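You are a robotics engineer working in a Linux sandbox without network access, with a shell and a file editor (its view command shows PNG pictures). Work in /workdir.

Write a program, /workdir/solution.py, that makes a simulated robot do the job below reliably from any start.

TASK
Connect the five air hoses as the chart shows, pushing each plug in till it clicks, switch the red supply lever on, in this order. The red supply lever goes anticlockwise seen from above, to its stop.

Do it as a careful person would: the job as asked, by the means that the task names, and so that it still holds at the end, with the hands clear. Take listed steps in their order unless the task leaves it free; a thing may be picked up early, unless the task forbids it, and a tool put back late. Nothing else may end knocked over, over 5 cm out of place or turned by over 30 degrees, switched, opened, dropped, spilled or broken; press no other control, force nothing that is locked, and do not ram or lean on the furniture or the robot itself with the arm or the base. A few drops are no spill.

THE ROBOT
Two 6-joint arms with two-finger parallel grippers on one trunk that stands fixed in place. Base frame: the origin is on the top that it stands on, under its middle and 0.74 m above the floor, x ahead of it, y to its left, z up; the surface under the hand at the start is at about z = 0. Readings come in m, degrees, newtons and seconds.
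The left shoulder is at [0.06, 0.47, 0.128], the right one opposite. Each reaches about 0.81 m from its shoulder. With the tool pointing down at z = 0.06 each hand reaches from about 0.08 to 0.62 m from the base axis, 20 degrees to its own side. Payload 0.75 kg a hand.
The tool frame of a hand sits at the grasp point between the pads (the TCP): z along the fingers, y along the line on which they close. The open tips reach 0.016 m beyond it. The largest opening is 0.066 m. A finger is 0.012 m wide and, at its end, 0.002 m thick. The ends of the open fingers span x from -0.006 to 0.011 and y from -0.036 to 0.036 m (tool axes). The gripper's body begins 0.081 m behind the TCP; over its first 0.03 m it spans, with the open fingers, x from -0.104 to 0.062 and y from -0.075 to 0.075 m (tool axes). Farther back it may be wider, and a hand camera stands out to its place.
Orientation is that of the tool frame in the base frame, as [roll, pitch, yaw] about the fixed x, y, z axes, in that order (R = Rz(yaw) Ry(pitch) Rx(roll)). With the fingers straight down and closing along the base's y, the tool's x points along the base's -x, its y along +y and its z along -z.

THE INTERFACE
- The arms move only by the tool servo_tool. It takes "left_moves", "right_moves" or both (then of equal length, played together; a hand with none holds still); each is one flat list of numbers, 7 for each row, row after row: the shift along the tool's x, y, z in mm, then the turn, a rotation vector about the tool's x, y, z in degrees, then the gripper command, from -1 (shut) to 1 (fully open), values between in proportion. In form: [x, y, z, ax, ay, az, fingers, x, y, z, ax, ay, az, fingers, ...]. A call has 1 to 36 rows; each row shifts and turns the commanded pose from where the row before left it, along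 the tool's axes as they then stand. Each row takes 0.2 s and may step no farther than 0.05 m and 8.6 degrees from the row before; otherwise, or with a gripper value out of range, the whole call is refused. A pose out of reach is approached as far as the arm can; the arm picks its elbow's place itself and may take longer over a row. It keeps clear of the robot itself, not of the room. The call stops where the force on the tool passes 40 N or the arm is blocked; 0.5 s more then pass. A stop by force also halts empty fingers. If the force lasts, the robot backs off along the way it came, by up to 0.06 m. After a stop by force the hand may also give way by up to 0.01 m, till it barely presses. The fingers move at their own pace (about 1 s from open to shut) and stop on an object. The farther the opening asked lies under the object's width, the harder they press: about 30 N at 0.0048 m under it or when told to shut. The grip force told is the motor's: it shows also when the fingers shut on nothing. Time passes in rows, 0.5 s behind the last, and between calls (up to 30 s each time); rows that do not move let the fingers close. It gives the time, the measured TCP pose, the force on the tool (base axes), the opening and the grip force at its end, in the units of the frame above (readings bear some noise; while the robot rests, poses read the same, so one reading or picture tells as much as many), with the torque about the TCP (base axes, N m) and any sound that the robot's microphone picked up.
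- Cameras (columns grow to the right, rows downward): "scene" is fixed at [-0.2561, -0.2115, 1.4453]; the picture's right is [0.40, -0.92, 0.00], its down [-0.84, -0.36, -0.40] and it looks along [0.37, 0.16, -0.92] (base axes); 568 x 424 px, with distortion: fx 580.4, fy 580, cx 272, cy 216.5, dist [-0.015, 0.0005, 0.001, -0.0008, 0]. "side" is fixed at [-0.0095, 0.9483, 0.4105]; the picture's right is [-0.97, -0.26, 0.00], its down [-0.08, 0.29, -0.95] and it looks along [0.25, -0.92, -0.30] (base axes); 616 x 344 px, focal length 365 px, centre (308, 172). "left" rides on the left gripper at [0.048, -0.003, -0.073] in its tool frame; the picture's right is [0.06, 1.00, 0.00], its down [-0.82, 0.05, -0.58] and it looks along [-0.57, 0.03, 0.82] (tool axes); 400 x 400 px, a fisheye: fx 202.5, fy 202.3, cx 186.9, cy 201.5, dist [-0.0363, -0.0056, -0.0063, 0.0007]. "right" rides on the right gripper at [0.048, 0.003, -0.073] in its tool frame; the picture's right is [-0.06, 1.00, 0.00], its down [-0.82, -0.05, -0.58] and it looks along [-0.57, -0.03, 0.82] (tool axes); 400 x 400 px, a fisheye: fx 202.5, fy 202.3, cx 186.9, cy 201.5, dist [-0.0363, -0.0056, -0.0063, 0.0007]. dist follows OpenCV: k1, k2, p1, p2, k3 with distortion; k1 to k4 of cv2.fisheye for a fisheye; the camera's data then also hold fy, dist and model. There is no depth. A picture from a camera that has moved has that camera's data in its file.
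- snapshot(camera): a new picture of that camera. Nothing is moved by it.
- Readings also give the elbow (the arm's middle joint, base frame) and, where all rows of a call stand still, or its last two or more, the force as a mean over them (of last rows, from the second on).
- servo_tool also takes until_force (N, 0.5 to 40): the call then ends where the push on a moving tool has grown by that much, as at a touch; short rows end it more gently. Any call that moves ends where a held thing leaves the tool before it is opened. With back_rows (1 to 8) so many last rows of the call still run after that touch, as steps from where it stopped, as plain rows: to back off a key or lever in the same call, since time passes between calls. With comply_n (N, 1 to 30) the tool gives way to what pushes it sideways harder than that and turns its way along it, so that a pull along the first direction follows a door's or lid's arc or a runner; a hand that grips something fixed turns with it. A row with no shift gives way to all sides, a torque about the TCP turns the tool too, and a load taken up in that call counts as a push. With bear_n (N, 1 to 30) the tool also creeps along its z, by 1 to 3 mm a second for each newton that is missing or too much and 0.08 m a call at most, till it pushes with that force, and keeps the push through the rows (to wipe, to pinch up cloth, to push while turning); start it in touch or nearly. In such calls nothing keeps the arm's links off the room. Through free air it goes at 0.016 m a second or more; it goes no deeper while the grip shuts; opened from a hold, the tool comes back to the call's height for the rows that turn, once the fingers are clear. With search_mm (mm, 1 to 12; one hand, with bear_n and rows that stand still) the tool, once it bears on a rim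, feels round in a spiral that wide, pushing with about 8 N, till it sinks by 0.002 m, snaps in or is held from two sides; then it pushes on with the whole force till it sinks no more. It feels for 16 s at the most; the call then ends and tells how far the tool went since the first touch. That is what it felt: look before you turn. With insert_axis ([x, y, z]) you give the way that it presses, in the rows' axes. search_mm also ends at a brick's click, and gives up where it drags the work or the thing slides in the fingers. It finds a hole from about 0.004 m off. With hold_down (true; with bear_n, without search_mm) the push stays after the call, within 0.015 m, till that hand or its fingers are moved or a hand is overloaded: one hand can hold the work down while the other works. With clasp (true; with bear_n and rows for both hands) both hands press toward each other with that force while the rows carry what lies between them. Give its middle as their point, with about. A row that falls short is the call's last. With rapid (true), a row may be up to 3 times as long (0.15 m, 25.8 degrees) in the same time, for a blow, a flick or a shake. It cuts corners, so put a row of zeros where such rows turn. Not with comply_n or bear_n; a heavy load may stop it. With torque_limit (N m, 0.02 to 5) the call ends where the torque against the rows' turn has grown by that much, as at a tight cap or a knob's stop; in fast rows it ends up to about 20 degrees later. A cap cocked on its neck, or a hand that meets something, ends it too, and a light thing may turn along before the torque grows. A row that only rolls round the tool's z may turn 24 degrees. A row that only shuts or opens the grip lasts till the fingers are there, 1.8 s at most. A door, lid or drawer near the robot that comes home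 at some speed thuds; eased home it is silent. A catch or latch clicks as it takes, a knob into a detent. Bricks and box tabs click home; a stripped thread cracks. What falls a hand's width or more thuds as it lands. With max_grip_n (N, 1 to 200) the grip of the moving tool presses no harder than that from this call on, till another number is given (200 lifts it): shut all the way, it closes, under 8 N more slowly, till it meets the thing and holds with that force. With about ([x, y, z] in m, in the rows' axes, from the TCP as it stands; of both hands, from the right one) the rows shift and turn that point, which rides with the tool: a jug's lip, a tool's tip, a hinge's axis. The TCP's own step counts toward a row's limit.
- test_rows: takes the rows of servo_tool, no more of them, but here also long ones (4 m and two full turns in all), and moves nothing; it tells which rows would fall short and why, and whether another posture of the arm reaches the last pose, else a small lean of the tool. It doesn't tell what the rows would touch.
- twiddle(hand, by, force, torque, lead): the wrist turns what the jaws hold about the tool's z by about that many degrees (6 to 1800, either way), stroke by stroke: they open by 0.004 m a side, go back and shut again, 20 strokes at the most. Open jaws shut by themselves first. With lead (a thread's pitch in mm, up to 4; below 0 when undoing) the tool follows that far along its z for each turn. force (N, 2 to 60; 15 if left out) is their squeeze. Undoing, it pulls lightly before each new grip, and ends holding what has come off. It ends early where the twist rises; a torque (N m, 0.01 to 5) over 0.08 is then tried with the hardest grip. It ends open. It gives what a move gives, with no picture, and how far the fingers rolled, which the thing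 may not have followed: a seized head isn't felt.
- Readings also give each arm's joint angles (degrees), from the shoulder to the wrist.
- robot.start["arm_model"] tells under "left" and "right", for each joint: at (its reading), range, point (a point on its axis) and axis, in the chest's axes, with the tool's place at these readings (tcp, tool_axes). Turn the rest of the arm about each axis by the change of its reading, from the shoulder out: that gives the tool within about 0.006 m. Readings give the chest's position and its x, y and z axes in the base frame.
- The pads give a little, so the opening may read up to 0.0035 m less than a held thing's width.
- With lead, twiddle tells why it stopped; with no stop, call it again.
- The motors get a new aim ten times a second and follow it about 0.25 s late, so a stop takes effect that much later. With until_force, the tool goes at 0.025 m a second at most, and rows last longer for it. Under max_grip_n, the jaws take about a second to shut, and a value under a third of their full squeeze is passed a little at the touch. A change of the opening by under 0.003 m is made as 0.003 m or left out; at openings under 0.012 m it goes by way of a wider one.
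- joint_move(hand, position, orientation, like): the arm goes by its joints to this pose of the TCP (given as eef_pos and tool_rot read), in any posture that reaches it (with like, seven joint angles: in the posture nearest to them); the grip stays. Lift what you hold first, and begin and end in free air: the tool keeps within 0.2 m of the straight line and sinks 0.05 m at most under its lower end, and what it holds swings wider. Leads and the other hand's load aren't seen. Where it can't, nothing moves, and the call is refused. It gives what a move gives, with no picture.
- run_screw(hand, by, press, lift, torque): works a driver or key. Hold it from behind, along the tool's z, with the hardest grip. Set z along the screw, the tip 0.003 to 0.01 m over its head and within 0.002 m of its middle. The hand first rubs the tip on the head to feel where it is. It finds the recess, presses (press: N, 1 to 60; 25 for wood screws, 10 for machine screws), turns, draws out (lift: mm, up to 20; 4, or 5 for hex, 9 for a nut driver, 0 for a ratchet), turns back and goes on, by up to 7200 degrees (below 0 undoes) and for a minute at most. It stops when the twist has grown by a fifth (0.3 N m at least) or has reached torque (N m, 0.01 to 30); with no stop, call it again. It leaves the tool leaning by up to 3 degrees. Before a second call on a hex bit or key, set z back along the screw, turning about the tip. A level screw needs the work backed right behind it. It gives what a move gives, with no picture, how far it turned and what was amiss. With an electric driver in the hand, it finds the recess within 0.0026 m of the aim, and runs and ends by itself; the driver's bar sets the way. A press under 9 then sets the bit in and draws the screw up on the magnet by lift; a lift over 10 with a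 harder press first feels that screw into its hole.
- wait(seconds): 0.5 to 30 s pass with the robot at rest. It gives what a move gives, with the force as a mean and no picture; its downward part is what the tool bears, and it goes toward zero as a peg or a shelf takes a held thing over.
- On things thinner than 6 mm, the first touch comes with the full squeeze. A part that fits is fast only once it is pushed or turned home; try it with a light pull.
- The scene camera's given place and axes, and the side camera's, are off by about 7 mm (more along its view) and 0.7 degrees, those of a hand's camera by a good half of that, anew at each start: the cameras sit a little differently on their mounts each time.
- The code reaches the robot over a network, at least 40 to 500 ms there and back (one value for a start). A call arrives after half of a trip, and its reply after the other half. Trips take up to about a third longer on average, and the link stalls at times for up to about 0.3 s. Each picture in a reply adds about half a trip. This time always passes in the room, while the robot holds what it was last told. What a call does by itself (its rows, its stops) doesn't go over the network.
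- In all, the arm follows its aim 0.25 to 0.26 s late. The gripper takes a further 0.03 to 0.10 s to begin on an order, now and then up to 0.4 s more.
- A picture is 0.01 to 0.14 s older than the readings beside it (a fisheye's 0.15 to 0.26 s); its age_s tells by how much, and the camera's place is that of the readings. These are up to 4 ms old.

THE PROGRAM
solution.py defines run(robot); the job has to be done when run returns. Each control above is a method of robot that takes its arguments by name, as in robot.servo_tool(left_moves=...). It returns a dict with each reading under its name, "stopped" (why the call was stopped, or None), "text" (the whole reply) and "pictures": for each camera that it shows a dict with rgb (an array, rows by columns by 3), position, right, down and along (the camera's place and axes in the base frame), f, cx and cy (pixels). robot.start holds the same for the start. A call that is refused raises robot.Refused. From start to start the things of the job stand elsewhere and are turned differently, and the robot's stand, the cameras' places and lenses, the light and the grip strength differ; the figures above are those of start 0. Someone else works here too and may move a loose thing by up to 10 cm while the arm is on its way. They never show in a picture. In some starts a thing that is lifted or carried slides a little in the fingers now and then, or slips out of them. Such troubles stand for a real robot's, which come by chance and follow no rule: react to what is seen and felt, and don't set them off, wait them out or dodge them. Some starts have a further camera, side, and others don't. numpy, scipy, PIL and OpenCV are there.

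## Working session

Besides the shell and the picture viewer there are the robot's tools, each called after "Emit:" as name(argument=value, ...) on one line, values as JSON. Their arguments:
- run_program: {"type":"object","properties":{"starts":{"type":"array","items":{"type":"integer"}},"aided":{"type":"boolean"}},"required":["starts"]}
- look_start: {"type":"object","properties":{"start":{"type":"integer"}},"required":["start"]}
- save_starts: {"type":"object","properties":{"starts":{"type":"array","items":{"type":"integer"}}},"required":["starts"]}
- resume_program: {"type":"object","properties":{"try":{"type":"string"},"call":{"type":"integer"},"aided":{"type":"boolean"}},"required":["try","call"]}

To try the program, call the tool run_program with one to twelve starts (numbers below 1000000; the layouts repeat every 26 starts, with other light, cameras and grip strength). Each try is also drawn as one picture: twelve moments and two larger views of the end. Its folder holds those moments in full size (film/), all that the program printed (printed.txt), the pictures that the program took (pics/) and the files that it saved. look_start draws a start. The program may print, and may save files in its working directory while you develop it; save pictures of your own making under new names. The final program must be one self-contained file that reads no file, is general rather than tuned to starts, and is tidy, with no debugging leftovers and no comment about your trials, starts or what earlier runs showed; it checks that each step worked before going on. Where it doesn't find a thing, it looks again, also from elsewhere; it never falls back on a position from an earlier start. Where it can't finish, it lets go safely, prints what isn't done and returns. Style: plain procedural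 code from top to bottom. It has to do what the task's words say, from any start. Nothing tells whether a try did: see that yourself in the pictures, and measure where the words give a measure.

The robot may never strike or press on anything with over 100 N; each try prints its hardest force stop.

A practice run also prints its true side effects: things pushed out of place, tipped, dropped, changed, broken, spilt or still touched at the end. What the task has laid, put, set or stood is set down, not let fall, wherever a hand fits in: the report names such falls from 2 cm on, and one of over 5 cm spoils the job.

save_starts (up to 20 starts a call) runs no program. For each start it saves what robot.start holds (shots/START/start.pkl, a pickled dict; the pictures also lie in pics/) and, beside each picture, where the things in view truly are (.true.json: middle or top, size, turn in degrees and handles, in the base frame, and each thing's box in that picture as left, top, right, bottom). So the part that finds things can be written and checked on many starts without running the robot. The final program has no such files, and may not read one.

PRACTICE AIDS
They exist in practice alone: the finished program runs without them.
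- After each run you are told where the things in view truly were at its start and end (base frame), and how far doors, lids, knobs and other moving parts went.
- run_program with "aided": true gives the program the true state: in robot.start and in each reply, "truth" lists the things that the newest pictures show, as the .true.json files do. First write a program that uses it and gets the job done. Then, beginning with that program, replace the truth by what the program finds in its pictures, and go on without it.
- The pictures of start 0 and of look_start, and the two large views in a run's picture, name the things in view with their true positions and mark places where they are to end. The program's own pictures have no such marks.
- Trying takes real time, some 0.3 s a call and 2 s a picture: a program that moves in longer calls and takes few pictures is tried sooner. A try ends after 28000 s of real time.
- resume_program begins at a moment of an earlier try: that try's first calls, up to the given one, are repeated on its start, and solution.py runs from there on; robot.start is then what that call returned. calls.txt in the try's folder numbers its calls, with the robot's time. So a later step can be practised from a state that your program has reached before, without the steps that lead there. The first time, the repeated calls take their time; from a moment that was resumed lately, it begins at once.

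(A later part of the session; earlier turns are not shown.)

Emit:
run_program(starts=[0,2,12,5,8,9,10,11,13,14,15,16], aided=true)

```text
start 0: the simulator could not run this start; take another

start 2: the program ran to its end; ended at 918 s after 627 calls; force stops 0; side effects: none; picture: runs/020_start2/film.png
truly, at the start (base frame, m): green air hose middle [0.301, 0.303, 0.003]; green hose plug middle [0.348, 0.479, 0.008], turned 151.0 degrees; green hose plug middle [0.274, 0.122, 0.008], turned 1.0 degrees; blue air hose middle [0.23, -0.152, 0.003]; blue hose plug middle [0.277, 0.025, 0.008], turned 52.0 degrees; blue hose plug middle [0.182, -0.329, 0.008], turned 22.0 degrees; yellow air hose middle [0.058, 0.147, 0.003]; yellow hose plug middle [0.042, 0.329, 0.008], turned 52.0 degrees; yellow hose plug middle [0.074, -0.035, 0.008], turned 65.0 degrees; red air hose middle [0.247, 0.218, 0.003]; red hose plug middle [0.293, 0.396, 0.008], turned 49.0 degrees; red hose plug middle [0.206, 0.04, 0.008], turned 20.0 degrees; black air hose middle [0.267, -0.282, 0.003]; black hose plug middle [0.267, -0.099, 0.008], turned 95.0 degrees; black hose plug middle [0.265, -0.465, 0.008], turned 37.0 degrees; red supply lever middle [0.369, 0.155, 0.09], turned to 0.0 degrees (shut 0.0, open 90.0)
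truly, at the end (base frame, m): green air hose middle [0.213, 0.23, 0.024]; green hose plug middle [0.312, 0.264, 0.045], turned -89.0 degrees; green hose plug middle [0.312, 0.194, 0.045], turned -114.0 degrees; blue air hose middle [0.216, 0.079, 0.022]; blue hose plug middle [0.312, 0.144, 0.045], turned -108.0 degrees; blue hose plug middle [0.312, 0.027, 0.045], turned 72.0 degrees; yellow air hose middle [0.233, 0.194, 0.036]; yellow hose plug middle [0.311, 0.309, 0.045], turned 90.0 degrees; yellow hose plug middle [0.312, 0.074, 0.045], turned 90.0 degrees; red air hose middle [0.244, -0.048, 0.029]; red hose plug middle [0.312, -0.019, 0.045], turned -87.0 degrees; red hose plug middle [0.312, -0.139, 0.045], turned -82.0 degrees; black air hose middle [0.225, -0.157, 0.023]; black hose plug middle [0.312, -0.066, 0.045], turned -71.0 degrees; black hose plug middle [0.312, -0.253, 0.045], turned 95.0 degrees; red supply lever middle [0.383, 0.169, 0.09], turned to 90.0 degrees (shut 0.0, open 90.0)
truly, parts that move: red supply lever turns from 0 (shut) to 90 (open) degrees: 0 at the start, 0 to 90 on the way, 90 at the end
seated 10 notseated 0 stops 6 | All five hoses are connected and the supply is on. | cpu 103 wall 2194 calls 628

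start 12: the program ran to its end; ended at 1853 s after 1048 calls; force stops 3, the hardest at 42 N; side effects: none; picture: runs/020_start12/film.png
truly, at the start (base frame, m): green air hose middle [0.218, 0.233, 0.003]; green hose plug middle [0.235, 0.415, 0.008], turned 90.0 degrees; green hose plug middle [0.201, 0.051, 0.008], turned 32.0 degrees; blue air hose middle [0.184, -0.305, 0.003]; blue hose plug middle [0.185, -0.122, 0.008], turned 67.0 degrees; blue hose plug middle [0.183, -0.488, 0.008], turned 37.0 degrees; yellow air hose middle [0.2, 0.346, 0.003]; yellow hose plug middle [0.236, 0.525, 0.008], turned 35.0 degrees; yellow hose plug middle [0.163, 0.166, 0.008], turned 49.0 degrees; red air hose middle [0.041, 0.133, 0.003]; red hose plug middle [0.011, 0.313, 0.008], turned 69.0 degrees; red hose plug middle [0.07, -0.048, 0.008], turned 54.0 degrees; black air hose middle [0.125, -0.172, 0.003]; black hose plug middle [0.126, 0.011, 0.008], turned 95.0 degrees; black hose plug middle [0.124, -0.355, 0.008], turned 37.0 degrees; red supply lever middle [0.319, 0.155, 0.09], turned to 0.0 degrees (shut 0.0, open 90.0)
truly, at the end (base frame, m): green air hose middle [0.208, 0.196, 0.026]; green hose plug middle [0.262, 0.264, 0.045], turned -73.0 degrees; green hose plug middle [0.262, 0.194, 0.045], turned 159.0 degrees; blue air hose middle [0.166, 0.09, 0.023]; blue hose plug middle [0.262, 0.144, 0.045], turned -105.0 degrees; blue hose plug middle [0.262, 0.027, 0.045], turned -88.0 degrees; yellow air hose middle [0.185, 0.195, 0.031]; yellow hose plug middle [0.262, 0.309, 0.045], turned 99.0 degrees; yellow hose plug middle [0.262, 0.074, 0.045], turned 34.0 degrees; red air hose middle [0.159, 0.032, 0.021];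 red hose plug middle [0.262, -0.019, 0.045], turned -99.0 degrees; black air hose middle [0.173, -0.153, 0.029]; black hose plug middle [0.262, -0.066, 0.045], turned 27.0 degrees; black hose plug middle [0.262, -0.253, 0.045], turned 78.0 degrees; red supply lever middle [0.319, 0.155, 0.09], turned to 0.0 degrees (shut 0.0, open 90.0); circuit chart middle [0.485, -0.106, 0.133], turned -87.0 degrees
truly, parts that move: red supply lever turns from 0 (shut) to 90 (open) degrees: 0 at the start, 0 to 0 on the way, 0 at the end
seated 9 notseated 2 stops 40 | Not done: not connected: red hose to CYLINDER A; the supply lever is left off | cpu 147 wall 3650 calls 1049

start 5: the program ran to its end; ended at 898 s after 573 calls; force stops 0; side effects: none; picture: runs/020_start5/film.png
truly, at the start (base frame, m): green air hose middle [0.303, 0.268, 0.003]; green hose plug middle [0.281, 0.45, 0.008], turned 136.0 degrees; green hose plug middle [0.324, 0.087, 0.008], turned 135.0 degrees; blue air hose middle [0.122, -0.114, 0.003]; blue hose plug middle [0.123, 0.069, 0.008], turned 66.0 degrees; blue hose plug middle [0.12, -0.297, 0.008], turned 36.0 degrees; yellow air hose middle [0.166, 0.13, 0.003]; yellow hose plug middle [0.182, 0.312, 0.008], turned 41.0 degrees; yellow hose plug middle [0.15, -0.052, 0.008], turned 55.0 degrees; red air hose middle [0.301, 0.184, 0.004]; red hose plug middle [0.305, 0.367, 0.008], turned 90.0 degrees; red hose plug middle [0.297, 0.001, 0.008], turned 46.0 degrees; black air hose middle [0.324, -0.205, 0.003]; black hose plug middle [0.341, -0.023, 0.008], turned 90.0 degrees; black hose plug middle [0.306, -0.387, 0.008], turned 32.0 degrees; red supply lever middle [0.419, 0.155, 0.09], turned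 to 0.0 degrees (shut 0.0, open 90.0)
truly, at the end (base frame, m): green air hose middle [0.269, 0.233, 0.03]; green hose plug middle [0.362, 0.264, 0.045], turned 90.0 degrees; green hose plug middle [0.362, 0.194, 0.045], turned 104.0 degrees; blue air hose middle [0.304, 0.052, 0.025]; blue hose plug middle [0.362, 0.144, 0.045], turned 97.0 degrees; blue hose plug middle [0.362, 0.027, 0.045], turned -101.0 degrees; yellow air hose middle [0.283, 0.195, 0.04]; yellow hose plug middle [0.362, 0.309, 0.045], turned -2.0 degrees; yellow hose plug middle [0.362, 0.074, 0.045], turned 66.0 degrees; red air hose middle [0.27, -0.063, 0.022]; red hose plug middle [0.362, -0.019, 0.045], turned 88.0 degrees; red hose plug middle [0.362, -0.139, 0.045], turned 64.0 degrees; black air hose middle [0.274, -0.156, 0.026]; black hose plug middle [0.362, -0.066, 0.045], turned -91.0 degrees; black hose plug middle [0.362, -0.253, 0.045], turned 94.0 degrees; red supply lever middle [0.433, 0.169, 0.09], turned to 90.0 degrees (shut 0.0, open 90.0)
truly, parts that move: red supply lever turns from 0 (shut) to 90 (open) degrees: 0 at the start, 0 to 90 on the way, 90 at the end
seated 10 notseated 0 stops 5 | All five hoses are connected and the supply is on. | cpu 98 wall 2110 calls 574

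start 8: the program did not end by itself; ended at 275 s after 136 calls; force stops 0; side effects: none; picture: runs/020_start8/film.png
truly, at the start (base frame, m): green air hose middle [0.296, 0.268, 0.003]; green hose plug middle [0.286, 0.451, 0.008], turned 113.0 degrees; green hose plug middle [0.306, 0.085, 0.008], turned 37.0 degrees; blue air hose middle [0.156, -0.121, 0.003]; blue hose plug middle [0.111, 0.056, 0.008], turned 86.0 degrees; blue hose plug middle [0.204, -0.297, 0.008], turned 61.0 degrees; yellow air hose middle [0.132, 0.098, 0.003]; yellow hose plug middle [0.107, 0.278, 0.008], turned 38.0 degrees; yellow hose plug middle [0.189, -0.075, 0.008], turned 57.0 degrees; red air hose middle [0.273, 0.113, 0.004]; red hose plug middle [0.326, 0.288, 0.008], turned 72.0 degrees; red hose plug middle [0.221, -0.063, 0.008], turned 120.0 degrees; black air hose middle [0.299, -0.23, 0.003]; black hose plug middle [0.278, -0.049, 0.008], turned 102.0 degrees; black hose plug middle [0.32, -0.412, 0.008], turned 44.0 degrees; red supply lever middle [0.419, 0.155, 0.09], turned to 0.0 degrees (shut 0.0, open 90.0)
truly, at the end (base frame, m): green air hose middle [0.291, 0.267, 0.003]; green hose plug middle [0.286, 0.45, 0.008], turned -116.0 degrees; green hose plug middle [0.307, 0.085, 0.008], turned -88.0 degrees; blue air hose middle [0.156, -0.121, 0.003]; blue hose plug middle [0.111, 0.056, 0.008], turned 86.0 degrees; blue hose plug middle [0.204, -0.297, 0.008], turned 61.0 degrees; yellow air hose middle [0.132, 0.098, 0.003]; yellow hose plug middle [0.107, 0.278, 0.008], turned 38.0 degrees; yellow hose plug middle [0.189, -0.075, 0.008], turned 57.0 degrees; red air hose middle [0.286, -0.013, 0.019]; red hose plug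 middle [0.313, 0.161, 0.008], turned 67.0 degrees; red hose plug middle [0.362, -0.139, 0.045], turned -14.0 degrees; black air hose middle [0.299, -0.23, 0.003]; black hose plug middle [0.278, -0.049, 0.008], turned 42.0 degrees; black hose plug middle [0.32, -0.412, 0.008], turned 44.0 degrees; red supply lever middle [0.419, 0.155, 0.09], turned to 0.0 degrees (shut 0.0, open 90.0)
truly, parts that move: red supply lever turns from 0 (shut) to 90 (open) degrees: 0 at the start, 0 to 0 on the way, 0 at the end

start 9: the program ran to its end; ended at 2114 s after 1037 calls; force stops 0; side effects: none; picture: runs/020_start9/film.png
truly, at the start (base frame, m): green air hose middle [0.309, 0.304, 0.003]; green hose plug middle [0.291, 0.487, 0.008], turned 101.0 degrees; green hose plug middle [0.326, 0.122, 0.008], turned 43.0 degrees; blue air hose middle [0.122, -0.162, 0.003]; blue hose plug middle [0.089, 0.018, 0.008], turned 77.0 degrees; blue hose plug middle [0.155, -0.342, 0.008], turned 47.0 degrees; yellow air hose middle [0.168, 0.201, 0.003]; yellow hose plug middle [0.172, 0.384, 0.008], turned 44.0 degrees; yellow hose plug middle [0.165, 0.018, 0.008], turned 57.0 degrees; red air hose middle [0.149, 0.135, 0.003]; red hose plug middle [0.143, 0.318, 0.008], turned 61.0 degrees; red hose plug middle [0.155, -0.048, 0.008], turned 46.0 degrees; black air hose middle [0.229, -0.233, 0.003]; black hose plug middle [0.245, -0.05, 0.008], turned 90.0 degrees; black hose plug middle [0.213, -0.415, 0.008], turned 33.0 degrees; red supply lever middle [0.419, 0.155, 0.09], turned to 0.0 degrees (shut 0.0, open 90.0)
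truly, at the end (base frame, m): green air hose middle [0.291, 0.258, 0.019]; green hose plug middle [0.362, 0.372, 0.008], turned -2.0 degrees; green hose plug middle [0.362, 0.194, 0.045], turned -56.0 degrees; blue air hose middle [0.272, 0.099, 0.022]; blue hose plug middle [0.361, 0.144, 0.045], turned -92.0 degrees; blue hose plug middle [0.362, 0.027, 0.045], turned 69.0 degrees; yellow air hose middle [0.297, 0.202, 0.022]; yellow hose plug middle [0.361, 0.309, 0.045], turned -110.0 degrees; yellow hose plug middle [0.362, 0.074, 0.045], turned 90.0 degrees; red air hose middle [0.299, -0.081, 0.042]; red hose plug middle [0.362, -0.019, 0.045], turned 89.0 degrees; red hose plug middle [0.362, -0.139, 0.045], turned 91.0 degrees; black air hose middle [0.272, -0.154, 0.031]; black hose plug middle [0.362, -0.066, 0.045], turned -84.0 degrees; black hose plug middle [0.362, -0.253, 0.045], turned 90.0 degrees; red supply lever middle [0.419, 0.155, 0.09], turned to 0.0 degrees (shut 0.0, open 90.0)
truly, parts that move: red supply lever turns from 0 (shut) to 90 (open) degrees: 0 at the start, 0 to 0 on the way, 0 at the end
seated 9 notseated 1 stops 12 | Not done: not connected: green hose to START 1; the supply lever is left off | cpu 144 wall 3825 calls 1038

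start 10: the program ran to its end; ended at 955 s after 615 calls; force stops 0; side effects: none; picture: runs/020_start10/film.png
truly, at the start (base frame, m): green air hose middle [0.299, 0.294, 0.003]; green hose plug middle [0.291, 0.477, 0.008], turned 98.0 degrees; green hose plug middle [0.307, 0.112, 0.008], turned 40.0 degrees; blue air hose middle [0.293, -0.303, 0.003]; blue hose plug middle [0.315, -0.121, 0.008], turned 60.0 degrees; blue hose plug middle [0.27, -0.484, 0.008], turned 30.0 degrees; yellow air hose middle [0.133, 0.186, 0.005]; yellow hose plug middle [0.178, 0.364, 0.008], turned 48.0 degrees; yellow hose plug middle [0.09, 0.008, 0.008], turned 57.0 degrees; red air hose middle [0.127, 0.106, 0.003]; red hose plug middle [0.119, 0.285, 0.008], turned 116.0 degrees; red hose plug middle [0.139, -0.074, 0.008], turned 87.0 degrees; black air hose middle [0.17, -0.174, 0.003]; black hose plug middle [0.205, 0.006, 0.008], turned 84.0 degrees; black hose plug middle [0.135, -0.354, 0.008], turned 27.0 degrees; red supply lever middle [0.419, 0.155, 0.09], turned to 0.0 degrees (shut 0.0, open 90.0)
truly, at the end (base frame, m): green air hose middle [0.266, 0.245, 0.024]; green hose plug middle [0.362, 0.264, 0.045], turned 25.0 degrees; green hose plug middle [0.362, 0.194, 0.045], turned 99.0 degrees; blue air hose middle [0.265, 0.092, 0.029]; blue hose plug middle [0.362, 0.144, 0.045], turned 82.0 degrees; blue hose plug middle [0.362, 0.027, 0.045], turned 94.0 degrees; yellow air hose middle [0.283, 0.189, 0.031]; yellow hose plug middle [0.362, 0.309, 0.045], turned 136.0 degrees; yellow hose plug middle [0.362, 0.074, 0.045], turned 67.0 degrees; red air hose middle [0.265, -0.074, 0.027]; red hose plug middle [0.362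, -0.019, 0.045], turned 96.0 degrees; red hose plug middle [0.362, -0.139, 0.045], turned -46.0 degrees; black air hose middle [0.272, -0.158, 0.03]; black hose plug middle [0.362, -0.066, 0.045], turned 90.0 degrees; black hose plug middle [0.362, -0.253, 0.045], turned 90.0 degrees; red supply lever middle [0.433, 0.169, 0.09], turned to 90.0 degrees (shut 0.0, open 90.0)
truly, parts that move: red supply lever turns from 0 (shut) to 90 (open) degrees: 0 at the start, 0 to 90 on the way, 90 at the end
seated 10 notseated 0 stops 1 | All five hoses are connected and the supply is on. | cpu 105 wall 2209 calls 616

start 11: the program ran to its end; ended at 869 s after 606 calls; force stops 0; side effects: none; picture: runs/020_start11/film.png
truly, at the start (base frame, m): green air hose middle [0.298, 0.124, 0.003]; green hose plug middle [0.283, 0.304, 0.008], turned 162.0 degrees; green hose plug middle [0.34, -0.053, 0.008], turned 39.0 degrees; blue air hose middle [0.189, -0.249, 0.003]; blue hose plug middle [0.177, -0.066, 0.008], turned 71.0 degrees; blue hose plug middle [0.201, -0.431, 0.008], turned 41.0 degrees; yellow air hose middle [0.155, 0.12, 0.003]; yellow hose plug middle [0.192, 0.299, 0.008], turned 37.0 degrees; yellow hose plug middle [0.118, -0.06, 0.008], turned 50.0 degrees; red air hose middle [0.241, 0.282, 0.003]; red hose plug middle [0.233, 0.465, 0.008], turned -111.0 degrees; red hose plug middle [0.25, 0.099, 0.008], turned -84.0 degrees; black air hose middle [0.163, -0.1, 0.003]; black hose plug middle [0.165, 0.083, 0.008], turned 96.0 degrees; black hose plug middle [0.16, -0.283, 0.008], turned 38.0 degrees; red supply lever middle [0.419, 0.155, 0.09], turned to 0.0 degrees (shut 0.0, open 90.0)
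truly, at the end (base frame, m): green air hose middle [0.264, 0.23, 0.024]; green hose plug middle [0.362, 0.264, 0.045], turned 20.0 degrees; green hose plug middle [0.362, 0.194, 0.045], turned -123.0 degrees; blue air hose middle [0.265, 0.09, 0.026]; blue hose plug middle [0.362, 0.144, 0.045], turned 93.0 degrees; blue hose plug middle [0.362, 0.027, 0.045], turned 123.0 degrees; yellow air hose middle [0.284, 0.193, 0.035]; yellow hose plug middle [0.362, 0.309, 0.045], turned 175.0 degrees; yellow hose plug middle [0.362, 0.074, 0.045], turned 76.0 degrees; red air hose middle [0.265, -0.074, 0.028]; red hose plug middle [0.362, -0.019, 0.045], turned 78.0 degrees; red hose plug middle [0.362, -0.139, 0.045], turned -72.0 degrees; black air hose middle [0.273, -0.156, 0.029]; black hose plug middle [0.362, -0.066, 0.045], turned 78.0 degrees; black hose plug middle [0.362, -0.253, 0.045], turned -96.0 degrees; red supply lever middle [0.433, 0.169, 0.09], turned to 90.0 degrees (shut 0.0, open 90.0)
truly, parts that move: red supply lever turns from 0 (shut) to 90 (open) degrees: 0 at the start, 0 to 90 on the way, 90 at the end
seated 10 notseated 0 stops 5 | All five hoses are connected and the supply is on. | cpu 97 wall 2091 calls 607

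start 13: the program ran to its end; ended at 1426 s after 785 calls; force stops 0; side effects: none; picture: runs/020_start13/film.png
truly, at the start (base frame, m): green air hose middle [0.354, 0.308, 0.003]; green hose plug middle [0.358, 0.491, 0.008], turned 94.0 degrees; green hose plug middle [0.35, 0.125, 0.008], turned 36.0 degrees; blue air hose middle [0.109, -0.121, 0.003]; blue hose plug middle [0.091, 0.062, 0.008], turned 72.0 degrees; blue hose plug middle [0.126, -0.303, 0.008], turned 42.0 degrees; yellow air hose middle [0.126, 0.096, 0.003]; yellow hose plug middle [0.111, 0.278, 0.008], turned 51.0 degrees; yellow hose plug middle [0.142, -0.086, 0.008], turned 65.0 degrees; red air hose middle [0.262, 0.255, 0.003]; red hose plug middle [0.31, 0.432, 0.008], turned 45.0 degrees; red hose plug middle [0.215, 0.079, 0.008], turned 30.0 degrees; black air hose middle [0.321, -0.268, 0.003]; black hose plug middle [0.29, -0.087, 0.008], turned 105.0 degrees; black hose plug middle [0.352, -0.448, 0.008], turned 47.0 degrees; red supply lever middle [0.419, 0.155, 0.09], turned to 0.0 degrees (shut 0.0, open 90.0)
truly, at the end (base frame, m): green air hose middle [0.301, 0.231, 0.025]; green hose plug middle [0.362, 0.264, 0.045], turned 72.0 degrees; green hose plug middle [0.362, 0.194, 0.045], turned 164.0 degrees; blue air hose middle [0.306, 0.044, 0.044]; blue hose plug middle [0.361, 0.144, 0.045], turned 84.0 degrees; blue hose plug middle [0.362, 0.027, 0.045], turned 72.0 degrees; yellow air hose middle [0.289, 0.197, 0.031]; yellow hose plug middle [0.362, 0.309, 0.045], turned 179.0 degrees; yellow hose plug middle [0.362, 0.074, 0.045], turned 84.0 degrees; red air hose middle [0.267, -0.068, 0.025]; red hose plug middle [0.362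, -0.019, 0.045], turned 93.0 degrees; red hose plug middle [0.362, -0.139, 0.045], turned -9.0 degrees; black air hose middle [0.272, -0.157, 0.027]; black hose plug middle [0.362, -0.066, 0.045], turned 89.0 degrees; black hose plug middle [0.361, -0.253, 0.045], turned 99.0 degrees; red supply lever middle [0.433, 0.169, 0.09], turned to 90.0 degrees (shut 0.0, open 90.0)
truly, parts that move: red supply lever turns from 0 (shut) to 90 (open) degrees: 0 at the start, 0 to 90 on the way, 90 at the end
seated 10 notseated 0 stops 6 | All five hoses are connected and the supply is on. | cpu 112 wall 3117 calls 786

start 14: the program ran to its end; ended at 1735 s after 869 calls; force stops 0; side effects: none; picture: runs/020_start14/film.png
truly, at the start (base frame, m): green air hose middle [0.298, 0.225, 0.003]; green hose plug middle [0.304, 0.408, 0.008], turned 93.0 degrees; green hose plug middle [0.291, 0.043, 0.008], turned 36.0 degrees; blue air hose middle [0.256, -0.259, 0.003]; blue hose plug middle [0.309, -0.083, 0.008], turned -139.0 degrees; blue hose plug middle [0.197, -0.433, 0.008], turned -112.0 degrees; yellow air hose middle [0.171, 0.126, 0.003]; yellow hose plug middle [0.163, 0.309, 0.008], turned 37.0 degrees; yellow hose plug middle [0.18, -0.057, 0.008], turned 51.0 degrees; red air hose middle [0.245, 0.235, 0.003]; red hose plug middle [0.258, 0.417, 0.008], turned 55.0 degrees; red hose plug middle [0.232, 0.052, 0.008], turned 40.0 degrees; black air hose middle [0.233, -0.172, 0.005]; black hose plug middle [0.193, 0.006, 0.008], turned -175.0 degrees; black hose plug middle [0.27, -0.351, 0.008], turned 65.0 degrees; red supply lever middle [0.419, 0.155, 0.09], turned to 0.0 degrees (shut 0.0, open 90.0)
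truly, at the end (base frame, m): green air hose middle [0.263, 0.234, 0.025]; green hose plug middle [0.362, 0.264, 0.045], turned 113.0 degrees; green hose plug middle [0.362, 0.194, 0.045], turned 89.0 degrees; blue air hose middle [0.265, 0.091, 0.022]; blue hose plug middle [0.362, 0.144, 0.045], turned 91.0 degrees; blue hose plug middle [0.359, 0.027, 0.045], turned 89.0 degrees; yellow air hose middle [0.284, 0.194, 0.034]; yellow hose plug middle [0.362, 0.309, 0.045], turned 145.0 degrees; yellow hose plug middle [0.362, 0.074, 0.045], turned 67.0 degrees; red air hose middle [0.314, -0.083, 0.055]; red hose plug middle [0.362, -0.019, 0.045], turned 59.0 degrees; red hose plug middle [0.362, -0.139, 0.045], turned -73.0 degrees; black air hose middle [0.276, -0.163, 0.028]; black hose plug middle [0.362, -0.066, 0.045], turned -90.0 degrees; black hose plug middle [0.361, -0.253, 0.045], turned 75.0 degrees; red supply lever middle [0.419, 0.155, 0.09], turned to 0.0 degrees (shut 0.0, open 90.0)
truly, parts that move: red supply lever turns from 0 (shut) to 90 (open) degrees: 0 at the start, 0 to 0 on the way, 0 at the end
seated 9 notseated 1 stops 6 | Not done: not connected: blue hose to MAIN 1; the supply lever is left off | cpu 131 wall 3066 calls 870

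start 15: the simulator could not run this start; take another

start 16: the program ran to its end; ended at 1698 s after 964 calls; force stops 0; side effects: none; picture: runs/020_start16/film.png
truly, at the start (base frame, m): green air hose middle [0.283, 0.159, 0.003]; green hose plug middle [0.269, 0.342, 0.008], turned -137.0 degrees; green hose plug middle [0.268, -0.021, 0.008], turned -72.0 degrees; blue air hose middle [0.119, -0.149, 0.003]; blue hose plug middle [0.176, 0.022, 0.008], turned 102.0 degrees; blue hose plug middle [0.093, -0.33, 0.008], turned 12.0 degrees; yellow air hose middle [0.131, 0.126, 0.003]; yellow hose plug middle [0.141, 0.308, 0.008], turned -6.0 degrees; yellow hose plug middle [0.105, -0.055, 0.008], turned -158.0 degrees; red air hose middle [0.233, 0.255, 0.003]; red hose plug middle [0.225, 0.438, 0.008], turned 62.0 degrees; red hose plug middle [0.24, 0.073, 0.008], turned 47.0 degrees; black air hose middle [0.318, -0.109, 0.003]; black hose plug middle [0.311, 0.074, 0.008], turned -137.0 degrees; black hose plug middle [0.333, -0.292, 0.008], turned -25.0 degrees; red supply lever middle [0.419, 0.155, 0.09], turned to 0.0 degrees (shut 0.0, open 90.0)
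truly, at the end (base frame, m): green air hose middle [0.263, 0.233, 0.024]; green hose plug middle [0.362, 0.264, 0.045], turned 87.0 degrees; green hose plug middle [0.362, 0.194, 0.045], turned 49.0 degrees; blue air hose middle [0.286, 0.107, 0.039]; blue hose plug middle [0.362, 0.027, 0.045], turned 89.0 degrees; blue hose plug middle [0.362, 0.144, 0.045], turned -114.0 degrees; yellow air hose middle [0.283, 0.195, 0.037]; yellow hose plug middle [0.362, 0.309, 0.045], turned 156.0 degrees; yellow hose plug middle [0.362, 0.074, 0.045], turned -152.0 degrees; red air hose middle [0.273, -0.075, 0.021]; red hose plug middle [0.362, -0.019, 0.045], turned 73.0 degrees; red hose plug middle [0.362, -0.139, 0.045], turned -89.0 degrees; black air hose middle [0.274, -0.157, 0.025]; black hose plug middle [0.362, -0.066, 0.045], turned 93.0 degrees; black hose plug middle [0.362, -0.253, 0.045], turned -74.0 degrees; red supply lever middle [0.433, 0.169, 0.09], turned to 90.0 degrees (shut 0.0, open 90.0)
truly, parts that move: red supply lever turns from 0 (shut) to 90 (open) degrees: 0 at the start, 0 to 90 on the way, 90 at the end
seated 10 notseated 1 stops 10 | All five hoses are connected and the supply is on. | cpu 126 wall 3036 calls 965
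```

```bash
cd /workdir; ls runs | grep 020; ls runs/020_start8; cat runs/020_start8/printed.txt | tail; tail -3 runs/020_start8/calls.txt | cut -c1-300; free -g; nproc; python3 summ.py 020_start14 020_start9
```

```text
020_start0
020_start10
020_start11
020_start12
020_start13
020_start14
020_start15
020_start16
020_start2
020_start5
020_start8
020_start9
calls.txt
film
film.png
pics
printed.txt
solution.py
134 271.8 s joint_move
135 274.3 s servo_tool
136 274.6 s snapshot
               total        used        free      shared  buff/cache   available
Mem:               3           0           3           0           0           3
Swap:              0           0           0
2
== 020_start14

+#49 96 R blue .304 -.093 74 . 10 .038 2.5 -3.3 -> .135 .09 61
+#69 137 R red .23 .06 -95 . . .038 1.4 -3.4 -> CA h#83(-2) P(28N,14) regrip P(23N,19!)
+#116 208 L yellow .164 .299 90 . 10 .038 .0 -1.6 -> S2 h#130(12) P(23N,16!)
look4 +#159 290 L green .289 .049 -93 . 10 .038 .5 -.4 -> P1 h#173(8) P(23N,17!)
look7 +#212 388 L green .339 .426 34 . 10 .038 1.9 -5.1 -> S1 h#226(8) P(28N,12) regrip P(23N,17!)
look4 +#261 464 R black .242 -.328 -68 . 10 .038 .3 .3 -> CB h#275(7) P(28N,10) regrip P(23N,18!)
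+#308 533 L blue .136 .091 100 12 10 .031 5.9 .7 -> P2 w16.2/15.1 h#323(10) P(23N,16!)
++#364 618 L red .183 .111 -94 . 10 .038 .1 7.3 -> 'TUG' .18 .052 -.03 -.15
look4 +#384 670 R blue .189 -.14 -111 -12 10 .031 5.3 -2.3 -> M1 w16.8/14.8 h#399(9) STOP<blk> STOP<blk> P(28N,15) regrip FAIL
look12 +#470 872 L yellow .161 .111 -108 . 10 .038 .7 -.3 -> M14 h#484(11) P(18N,15!)
look10 +#534 1000 R red .141 .083 109 . 10 .038 .1 -3.2 -> M4 h#548(8) STOP<blk> STOP<blk> P(28N,17!)
look12 +#612 1156 R black .214 .02 114 . 10 .038 .0 6.0 -> M2 PINNED h#626(6) STOP<blk> P(28N,11) regrip STOP<blk> P(28N,26!)
look10 #684 1289 L blue .36 -. -24 . 10 .038 .0 .9 -> 'TUG' .302 .013 -.11 . 
look11 #727 1395 L blue .36 .005 -216 . . .038 2.0 4.8 -> 'TUG' .301 .006 -.11 . 
Not done: not connected: blue hose to MAIN 1; the supply lever is left off
== 020_start9

+#49 87 L red .144 .309 90 . 20 .031 .8 -2.7 -> M4 h#63(16) P(4N,0) h#79(8) h#85(8) STOP<blk> STOP<blk> P(28N,11) regrip STOP<blk> STOP<blk> P(28N,19!)
+#119 177 L blue .09 .008 -81 -12 10 .038 3.3 -4.6 -> .256 .3 81 w16.5/16.5
+#140 216 R black .212 -.407 -95 -12 10 .038 1.8 -1.7 -> CB w16.5/16.5 h#154(6) P(23N,18!)
look6 +#191 318 R red .126 -.167 -90 . . .038 1.4 -1.5 -> CA h#205(-2) P(23N,16!)
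look6 ++#242 420 L yellow .173 .376 -83 -12 -15 .038 2.5 1.2 -> .256 .39 76 w14.9/14.9
+#262 459 L green .324 .129 -88 . 10 .031 .9 -2.2 -> P1 h#276(9) P(28N,10) regrip P(28N,17!)
+#310 538 L yellow .255 .391 69 . 10 .038 .4 -.4 -> S2 h#324(12) P(23N,15!)
look12 ++#389 714 L blue .131 -.023 -103 . 10 .038 .5 .5 -> M1 h#403(9) P(23N,16!)
look12 +#466 911 L blue .265 .311 67 . 10 .038 3.8 1.8 -> P2 h#480(2) P(28N,13) regrip P(23N,18!)
+#513 987 L yellow .192 .068 -128 . 10 .038 1.3 8.3 -> M14 PINNED h#527(8) STOP<blk> P(28N,12) regrip STOP<blk> STOP<stopped in row 1 (left> P(28N,23) regrip FAIL
look7 #578 1103 L yellow .352 .045 -56 . 10 .038 .0 3.5 -> 'TUG' .299 .064 -.08 .07
look7 #605 1170 L yellow .352 .043 -69 . . .038 .4 5.2 -> 'TUG' .298 .09 -.08 .07
look7 #632 1240 L yellow .353 .043 -76 . 10 .038 1.6 6.3 -> 'TUG' .303 .067 -.08 .07 STOP<F>
look7 #657 1306 L yellow .352 .044 101 . 10 .038 1.1 7.6 -> 'TUG' .3 .092 -.08 .07
look7 (gone black #691) ++#699 1406 L yellow .36 .069 -74 . 10 .038 .3 7.9 -> 'TUG' .299 .126 -.07 .13
look7 (gone black #733) #733 1488 L yellow .351 .043 -90 . 10 .038 4.3 13.0 -> 'TUG' .3 .09 -.08 .07
look12 +#790 1634 R black .26 -.014 52 . 10 .038 4.6 10.6 -> M2 PINNED h#804(7) STOP<blk> STOP<blk> P(28N,10) regrip P(23N,16!)
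look6 #845 1728 L yellow .351 .044 107 . -15 .038 6.3 15.1 -> 'TUG' .302 .074 -.08 .07 STOP<F>
look7 #870 1791 L yellow .351 .045 93 . 10 .031 3.4 17.0 -> 'TUG' .289 .149 -.07 .13 STOP<F>
look7 #899 1860 L yellow .351 .046 90 . . .038 5.9 17.7 -> 'TUG' .301 .094 -.08 .07
look7 #926 1925 L yellow .351 .044 -92 . -15 .038 7.0 20.4 -> 'TUG' .299 .105 -.08 .07
look7 +#956 2000 L yellow .319 .061 -24 . 20 .038 5.4 2.3 -> M14 w14.9/14.9 h#970(25) P(4N,-1) h#986(25) P(4N,-0) h#1002(24) P(23N,14!)
Not done: not connected: green hose to START 1; the supply lever is left off
```

```bash
cd /workdir; awk '/^670 right/,/NOT SEATED/' runs/020_start14/dev.txt | grep -v pic | cut -c1-170; echo; awk '/^987 left/,/NOT SEATED/' runs/020_start9/dev.txt | grep -v pic| cut -c1-170
```

```text
670 right blue [ 0.189 -0.14 ] [-111.  -12.   10.] 0.031 grasp 5.3 cost -2.3 -> MAIN 1 
   down [2.2 0.2 1.4] gap 2.1 [ 5.3  2.1 13.1] width 16.8 lifted 14.8
   press -40.0 0 [-41.7  -6.6 -23.2] [2.9 2.  4. ] [ 0.  0. -4.] 14.8 
   press -32.0 0 [-32.4  -1.6  -9.9] [3.1 2.8 6. ] [-2.4 -8.  -1.6] 14.8 
   press -26.0 0 [-25.9  -1.7  -4.5] [3.  3.7 8. ] [ -4.9 -10.6  -1.6] 14.8 
   press -22.0 0 [-22.1  -0.5  -1.1] [3.1 3.9 8.6] [ -4.9 -12.5  -0.7] 14.8 
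   press -19.0 0 [-19.2   0.9  -0.1] [3.2 3.4 8.6] [ -4.8 -12.6  -2. ] 14.8 
   held True score 0.42 body 1.00 hose 0.90 [-10.5  -0.4  21. ] [-0.8  8.8 29.9] TRUTH err [ 1.8  1.6 -1.1] pitch err 1.3
   mouth [0.  0.2 0. ] [0. 0. 0.]
   press -15.5 0 [-15.8  -0.2  -1.1] [3.4 3.6 9.2] [ -4.6 -12.   -2. ] 14.8 
   press -13.0 0 [-13.7   0.7  -0.6] [3.7 3.2 9.5] [ -6.4 -12.3  -1. ] 14.8 
   press -10.5 0 [-10.5   0.2   0. ] [3.7 3.1 9.5] [ -5.2 -13.1  -1. ] 14.8 
   press -8.0 0 [-6.9 -0.6 -0.3] [3.2 3.4 9.6] [ -5.9 -11.9  -1. ] 14.8 
   press -5.5 0 [-5.5  0.4  0.4] [3.2 3.3 9.4] [ -5.1 -12.6  -1.8] 14.8 
   press -3.0 0 [-2.4 -0.7  0. ] [2.9 3.6 9.4] [ -6.3 -12.9  -1.3] 14.8 
   press -0.5 0 [-0.9 -0.3 -0.4] [2.9 3.8 9.6] [ -6.1 -12.3  -1.5] 14.8 
   press 2.0 0 [ 1.9 -0.5 -1.1] [ 2.9  4.  10.1] [ -4.4 -10.1  -0.3] 14.8 
   press 4.0 2 [ 4.2 -0.1 -0.7] [ 2.9  4.1 10.5] [-3.3 -3.3  1.1] 14.8 
   press 5.0 4 [ 4.7 -0.3 -0.8] [ 2.9  4.2 10.9] [-6.1 -5.5  0.3] 14.8 
   press 6.0 8 [ 9.2 -1.2  0.2] [ 2.9  4.8 10.8] [-11.5 -11.9  -1.6] 14.8 
   press 8.0 13 [ 9.8 -1.3 -0.5] [ 2.9  5.5 11.1] [-19.2 -11.9   1.2] 14.8 
   press 12.8 18 [10.3 -0.4 -0.7] [ 2.9  5.7 11.4] [-18.   -6.7   4.2] 14.8 
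   STOPPED right 741.3 stopped in row 4 (right hand): the arm was blocked; the commanded pose is now the measured one
   press 13.3 23 [10.1  0.8 -3.3] [ 2.9  5.3 13.1] [ 6.1 13.4  2.8] 14.8 
   STOPPED right 742.9 stopped in row 5 (right hand): the arm was blocked; the commanded pose is now the measured one
   press 13.1 28 [14.9 -0.5 -2.7] [ 2.9  5.5 14.4] [ 7.5 14.8  3.6] 14.8 
   press 12.9 0 [15.  -1.  -0.7] [ 2.9  6.1 14.8] [ -4.6 -12.6 -15.7] 14.8 
   press 12.0 0 [13.9  1.2  2.5] [ 2.9  5.5 13.5] [ 1.9  3.4 -3.9] 25.8 
   again
   press -40.0 0 [-35.1   1.7   6.7] [ 0.9  4.7 11.5] [ 5.7 12.  -0.2] 0.0 
   NOT SEATED

987 left yellow [0.192 0.068] [-128.    0.   10.] 0.038 grasp 1.3 cost 8.3 -> MAIN 14 PINNED
   down [-0.3  0.7  0.7] gap 2.6 [-0.7 -1.1  2.8] width 17.0 lifted 17.0
   press -40.0 0 [-40.9   4.7  -4.1] [ 2.4 -2.   4. ] [-3.8  7.8  0.3] 17.0 
   press -32.0 0 [-32.1   2.7  -2.9] [ 2.5 -3.4  5.5] [-4.6  8.4 -1. ] 17.0 
   press -26.0 0 [-26.8   1.   -1.2] [ 2.9 -3.9  6. ] [-4.7  8.5 -0.6] 17.0 
   press -22.0 0 [-21.8   0.7  -0.8] [ 2.8 -4.2  6.4] [-4.2  9.1 -0.8] 17.0 
   press -19.0 0 [-19.3  -0.2  -0.4] [ 2.9 -4.1  6.6] [-5.3  8.1 -0.5] 17.0 
   held True score 0.43 body 1.00 hose 0.95 [ 1.5  0.3 12.3] [-1.   7.6  2.2] TRUTH err [ 1.2  1.5 -0.5] pitch err 1.5
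   mouth [0.1 0.5 0.1] [0. 0. 0.]
   press -15.5 0 [-15.1   0.7  -0.5] [ 2.7 -4.5  6.8] [-6.   8.1  0.1] 17.0 
   press -13.0 0 [-13.8  -0.7  -0.3] [ 3.1 -4.1  7. ] [-4.1  8.2 -0.7] 17.0 
   press -10.5 0 [-10.1   0.3  -0.2] [ 2.9 -4.3  7.1] [-5.   8.2 -0.5] 17.0 
   press -8.0 0 [-7.6  0.2 -0.2] [ 2.7 -4.4  7.2] [-4.6  8.8 -0.6] 17.0 
   press -5.5 0 [-5.4 -0.1 -0.1] [ 2.7 -4.4  7.2] [-5.5  8.3 -1.1] 17.0 
   press -3.0 0 [-4.2 -0.  -0.1] [ 3.3 -4.4  7.2] [-5.1  8.5 -0.4] 17.0 
   press -0.5 0 [ 0.3 -0.3 -0.5] [ 3.3 -4.2  7.5] [-4.8  8.2 -0.8] 17.0 
   press 2.0 0 [ 2.8  0.1 -0.4] [ 3.3 -4.2  7.7] [-5.2  8.3 -1.1] 17.0 
   press 4.0 2 [ 3.8  0.2 -0.5] [ 3.3 -4.3  7.9] [-8.  10.4 -0.4] 17.0 
   press 5.0 4 [ 4.4  0.3 -0.5] [ 3.3 -4.5  8.2] [-10.4   8.9  -0.2] 17.0 
   press 6.0 8 [ 5.8  0.  -0.5] [ 3.3 -4.5  8.4] [-13.6   9.7  -0.8] 17.0 
   press 8.0 13 [ 9.5  0.2 -0.6] [ 3.3 -4.6  8.7] [-12.9  -0.5  -0.8] 17.0 
   press 12.5 18 [10.4 -0.3 -0.8] [ 3.3 -4.5  9.2] [-15.8   4.2   2.4] 17.0 
   press 13.4 23 [11.4 -0.2 -0.7] [ 3.3 -4.4  9.5] [-17.    5.5  -1. ] 17.0 
   STOPPED left 1030.7 stopped in row 4 (left hand): the arm was blocked; the commanded pose is now the measured one
   press 14.4 28 [11.5  0.  -0.5] [ 3.3 -4.4  9.8] [-3.   5.2 -2. ] 17.0 
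   press 9.5 0 [11.5  0.1 -0.5] [ 3.3 -4.5 10. ] [ -2.2   4.8 -10.6] 17.0 
   press 8.5 0 [12.4 -2.6  3. ] [ 3.3 -3.2  8.5] [-0.1  0.5 -3.3] 25.9 
   again
   press 16.4 10 [13.2  0.4  1.1] [ 3.3 -3.4  7.9] [-18.1   9.9  -3.8] 14.9 
   press 15.6 18 [13.5  0.3  1.7] [ 3.3 -3.5  7.1] [-22.9  12.2  -2.4] 14.9 
   press 15.6 23 [16.   0.2  2.1] [ 3.3 -3.6  6. ] [-22.5  13.5  -6.8] 14.9 
   STOPPED left 1041.7 stopped in row 4 (left hand): the arm was blocked; the commanded pose is now the measured one
   press 15.6 28 [23.4  0.8  3. ] [ 3.3 -4.   4.6] [-1.2  3.5 -4.4] 14.9 
   press 21.4 0 [23.3  0.7  3. ] [ 3.3 -4.3  3.1] [-5.5  9.7 -2.2] 14.9 
   press 20.3 0 [22.5 -3.5  4.9] [ 3.3 -2.6  1.1] [-4.3  6.9  0.3] 25.9 
   STOPPED left 1047.0 stopped in row 1 (left hand): the held thing left the tool; the commanded pose is now the measured o
   again
   press -40.0 0 [-35.8  -1.7  -6.8] [ 1.3 -1.8  3.1] [  5.9 -10.4  -2. ] 0.0 
   NOT SEATED
```

```bash
cd /workdir; python3 summ.py 020_start12 020_start13 020_start16 | cut -c1-200
```

```text
== 020_start12

look6 +#59 123 L green .236 .405 86 . 10 .038 .2 -5.6 -> S1 h#73(8) P(23N,17!)
+#98 183 L yellow .236 .515 67 . . .038 1.3 -4.6 -> S2 h#112(-1) P(18N,16!)
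+#136 248 L green .226 .007 -72 . 10 .031 1.7 -3.7 -> P1 h#150(7) P(23N,16!)
+#175 307 R blue .187 -.131 92 . 10 .038 .2 -3.5 -> .157 .06 58
look6 +#206 375 L yellow .143 .119 -41 . 10 .038 .0 2.0 -> M14 h#220(11) P(23N,16!)
look6 +#257 464 L red .012 .304 -82 . . .038 .5 -2.1 -> .077 .15 53
+#277 504 L red .077 .15 48 . 10 .038 1.8 1.8 -> M4 h#291(9) STOP<blk> P(23N,16!)
look9 +#338 623 L blue .158 .061 66 . 10 .038 .7 2.1 -> P2 h#352(22) P(23N,16!)
+#391 697 R blue .13 -.133 -76 . 10 .038 2.1 3.2 -> M1 h#405(12) STOP<blk> STOP<blk> P(28N,10) regrip STOP<blk> STOP<blk> STOP<blk> P(32N,14) regrip STOP<blk> STOP<blk> STOP<blk> P(32N,16) h#458(5) h#
+#514 897 R black .205 -.159 -97 . 10 .038 1.3 -2.4 -> CB h#528(9) P(28N,11) regrip P(23N,18!)
++#565 974 L blue .17 -.105 -44 . 20 .031 2.2 .2 -> M1 h#579(14) STOP<blk> STOP<blk> P(28N,12) regrip STOP<blk> STOP<blk> STOP<blk> P(32N,15) regrip STOP<blk> STOP<blk> STOP<blk> STOP<F40> P(32N,15) F
look7 +#643 1102 L blue .212 .028 2 . 20 .038 1.9 5.1 -> M1 h#657(30) P(4N,1) h#673(29) STOP<blk> STOP<blk> P(28N,14) regrip STOP<blk> STOP<blk> STOP<blk> P(32N,16) regrip STOP<blk> STOP<blk> STOP<blk
look12 #839 1396 L red .142 .031 -161 . 20 .038 1.1 3.2 -> 'TUG' .092 .012 -.02 .11
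+#855 1439 R black .137 .036 96 . 10 .038 .0 -2.0 -> M2 h#869(8) STOP<blk> P(28N,17!)
#893 1489 L red -.002 .091 -28 . 10 .038 .0 12.6 -> 'TUG' .153 .078 .02 -.11
#906 1513 L red -.002 .091 -196 . 20 .038 .4 14.2 -> 'TUG' .1 .078 .02 -.11
Not done: not connected: red hose to CYLINDER A; the supply lever is left off
== 020_start13

look6 +#59 133 L blue .093 .053 -85 . 10 .038 .2 -5.7 -> .218 .27 81
look5 +#85 194 L green .363 .48 88 . 10 .038 .2 -5.6 -> S1 h#99(9) P(28N,17!)
look5 ++#133 298 L yellow .114 .269 87 . 10 .038 .4 -3.6 -> S2 h#147(13) P(23N,16!)
look5 ++#184 400 L red .219 .085 -107 . 10 .038 .1 -2.7 -> .258 .03 -63
look5 +#212 464 R black .351 -.44 -80 . 10 .038 .3 -2.2 -> CB h#226(7) P(28N,10) regrip P(23N,17!)
look4 +#261 550 L green .347 -.003 -61 24 20 .031 6.1 .9 -> .07 .109 -120 w14.8/14.8
+#282 597 L blue .101 -.116 -102 . 20 .038 1.3 -2.0 -> M1 h#296(17) STOP<blk> P(23N,17!)
+#321 661 R black .31 -.063 19 . 10 .038 .0 -2.2 -> M2 h#335(7) STOP<blk> P(28N,10) regrip STOP<blk> P(28N,23!)
look4 +#387 768 R red .256 .029 -71 . . .031 3.2 2.2 -> CA h#401(-2) P(23N,17!)
+#426 864 L red .233 .142 90 . 10 .038 .4 -2.0 -> M4 h#440(8) STOP<blk> STOP<blk> P(28N,12) regrip STOP<blk> P(23N,18!)
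+#473 942 L green .085 .096 -165 . 20 .038 1.4 .4 -> P1 h#487(19) P(23N,17!)
+#512 1008 L blue .184 .132 70 . 10 .038 .8 -.2 -> P2 h#526(14) P(23N,16!)
+#551 1075 L yellow .287 .113 -167 . 10 .031 1.6 -.4 -> M14 h#565(11) P(4N,1) h#588(11) P(4N,-0) h#618(11) P(4N,-0) h#648(10) P(4N,0) h#678(10) P(4N,1) h#708(10) P(23N,16!)
lever now 91.5
All five hoses are connected and the supply is on.
== 020_start16

+#49 85 R red .243 .08 -69 12 . .038 3.8 -2.0 -> CA w15.0/15.0 h#64(-0) P(28N,11) regrip P(23N,17!)
++#101 159 R blue .091 -.319 -96 -12 20 .038 2.4 .0 -> .221 -.3 -83
+#121 194 R blue .222 -.301 -73 . 10 .038 .9 -1.0 -> .221 .09 64
+#142 240 R black .329 -.286 -75 . 10 .031 2.2 .1 -> CB h#156(8) P(28N,11) regrip P(23N,18!)
+#189 302 L green .278 .329 98 . 10 .038 .2 -.8 -> S1 h#203(7) P(28N,11) regrip P(32N,17!)
+#238 366 L yellow .147 .299 91 . 10 .038 .1 -2.8 -> S2 h#252(13) P(23N,15!)
+#277 419 L blue .22 .072 88 . 10 .038 .0 -1.9 -> P2 h#291(9) P(28N,16!)
+#331 487 R black .305 .025 64 . 10 .038 .4 .9 -> M2 h#345(7) STOP<blk> P(28N,17!)
look4 +#373 546 L green .27 -.009 -82 . 10 .038 .4 -1.6 -> P1 h#387(11) P(23N,15!)
+#412 598 L red .226 .124 84 . 10 .038 .5 -1.5 -> M4 h#426(6) STOP<blk> STOP<blk> P(28N,10) regrip STOP<blk> STOP<blk> STOP<blk> P(32N,14) regrip STOP<stopped in row 4 (left> FAIL
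look10 #490 758 L red .361 -.001 -. . 10 .038 .0 -.2 -> 'TUG' .301 .002 -.07 .03
look10 #531 851 R red .361 -.002 193 . . .038 1.4 2.1 -> 'TUG' .3 -.012 -.1 .04
look10 +#573 949 L blue .233 .176 -133 . 10 .038 2.6 .6 -> M1 w15.3/15.3 h#587(13) STOP<blk> STOP<blk> P(28N,11) regrip P(18N,17!)
look10 +#647 1080 L yellow .163 .14 -82 . 10 .038 .1 3.1 -> M14 h#661(13) STOP<blk> P(28N,15!)
look10 #711 1191 R red .362 . 23 . 10 .038 .0 3.2 -> 'TUG' .264 -.015 -.09 -.07
look10 #750 1278 L red .36 -.049 -20 . 10 .038 .0 2.6 -> 'TUG' .301 -.037 -.15 . 
look10 #790 1366 L red .361 -.002 -161 . 10 .038 1.0 7.0 -> 'TUG' .262 -.015 -.07 -.02
look10 #831 1464 R red .361 -.001 200 . 10 .038 2.0 7.8 -> 'TUG' .262 -.01 -.09 -.07
look10 #870 1557 L red .358 -.05 -43 . 10 .038 2.5 8.2 -> 'TUG' .301 -.036 -.15 . 
+#887 1591 R red .212 -.024 -1 . 10 .038 .1 -.9 -> M4 h#901(20) P(18N,16!)
lever now 91.0
All five hoses are connected and the supply is on.
```

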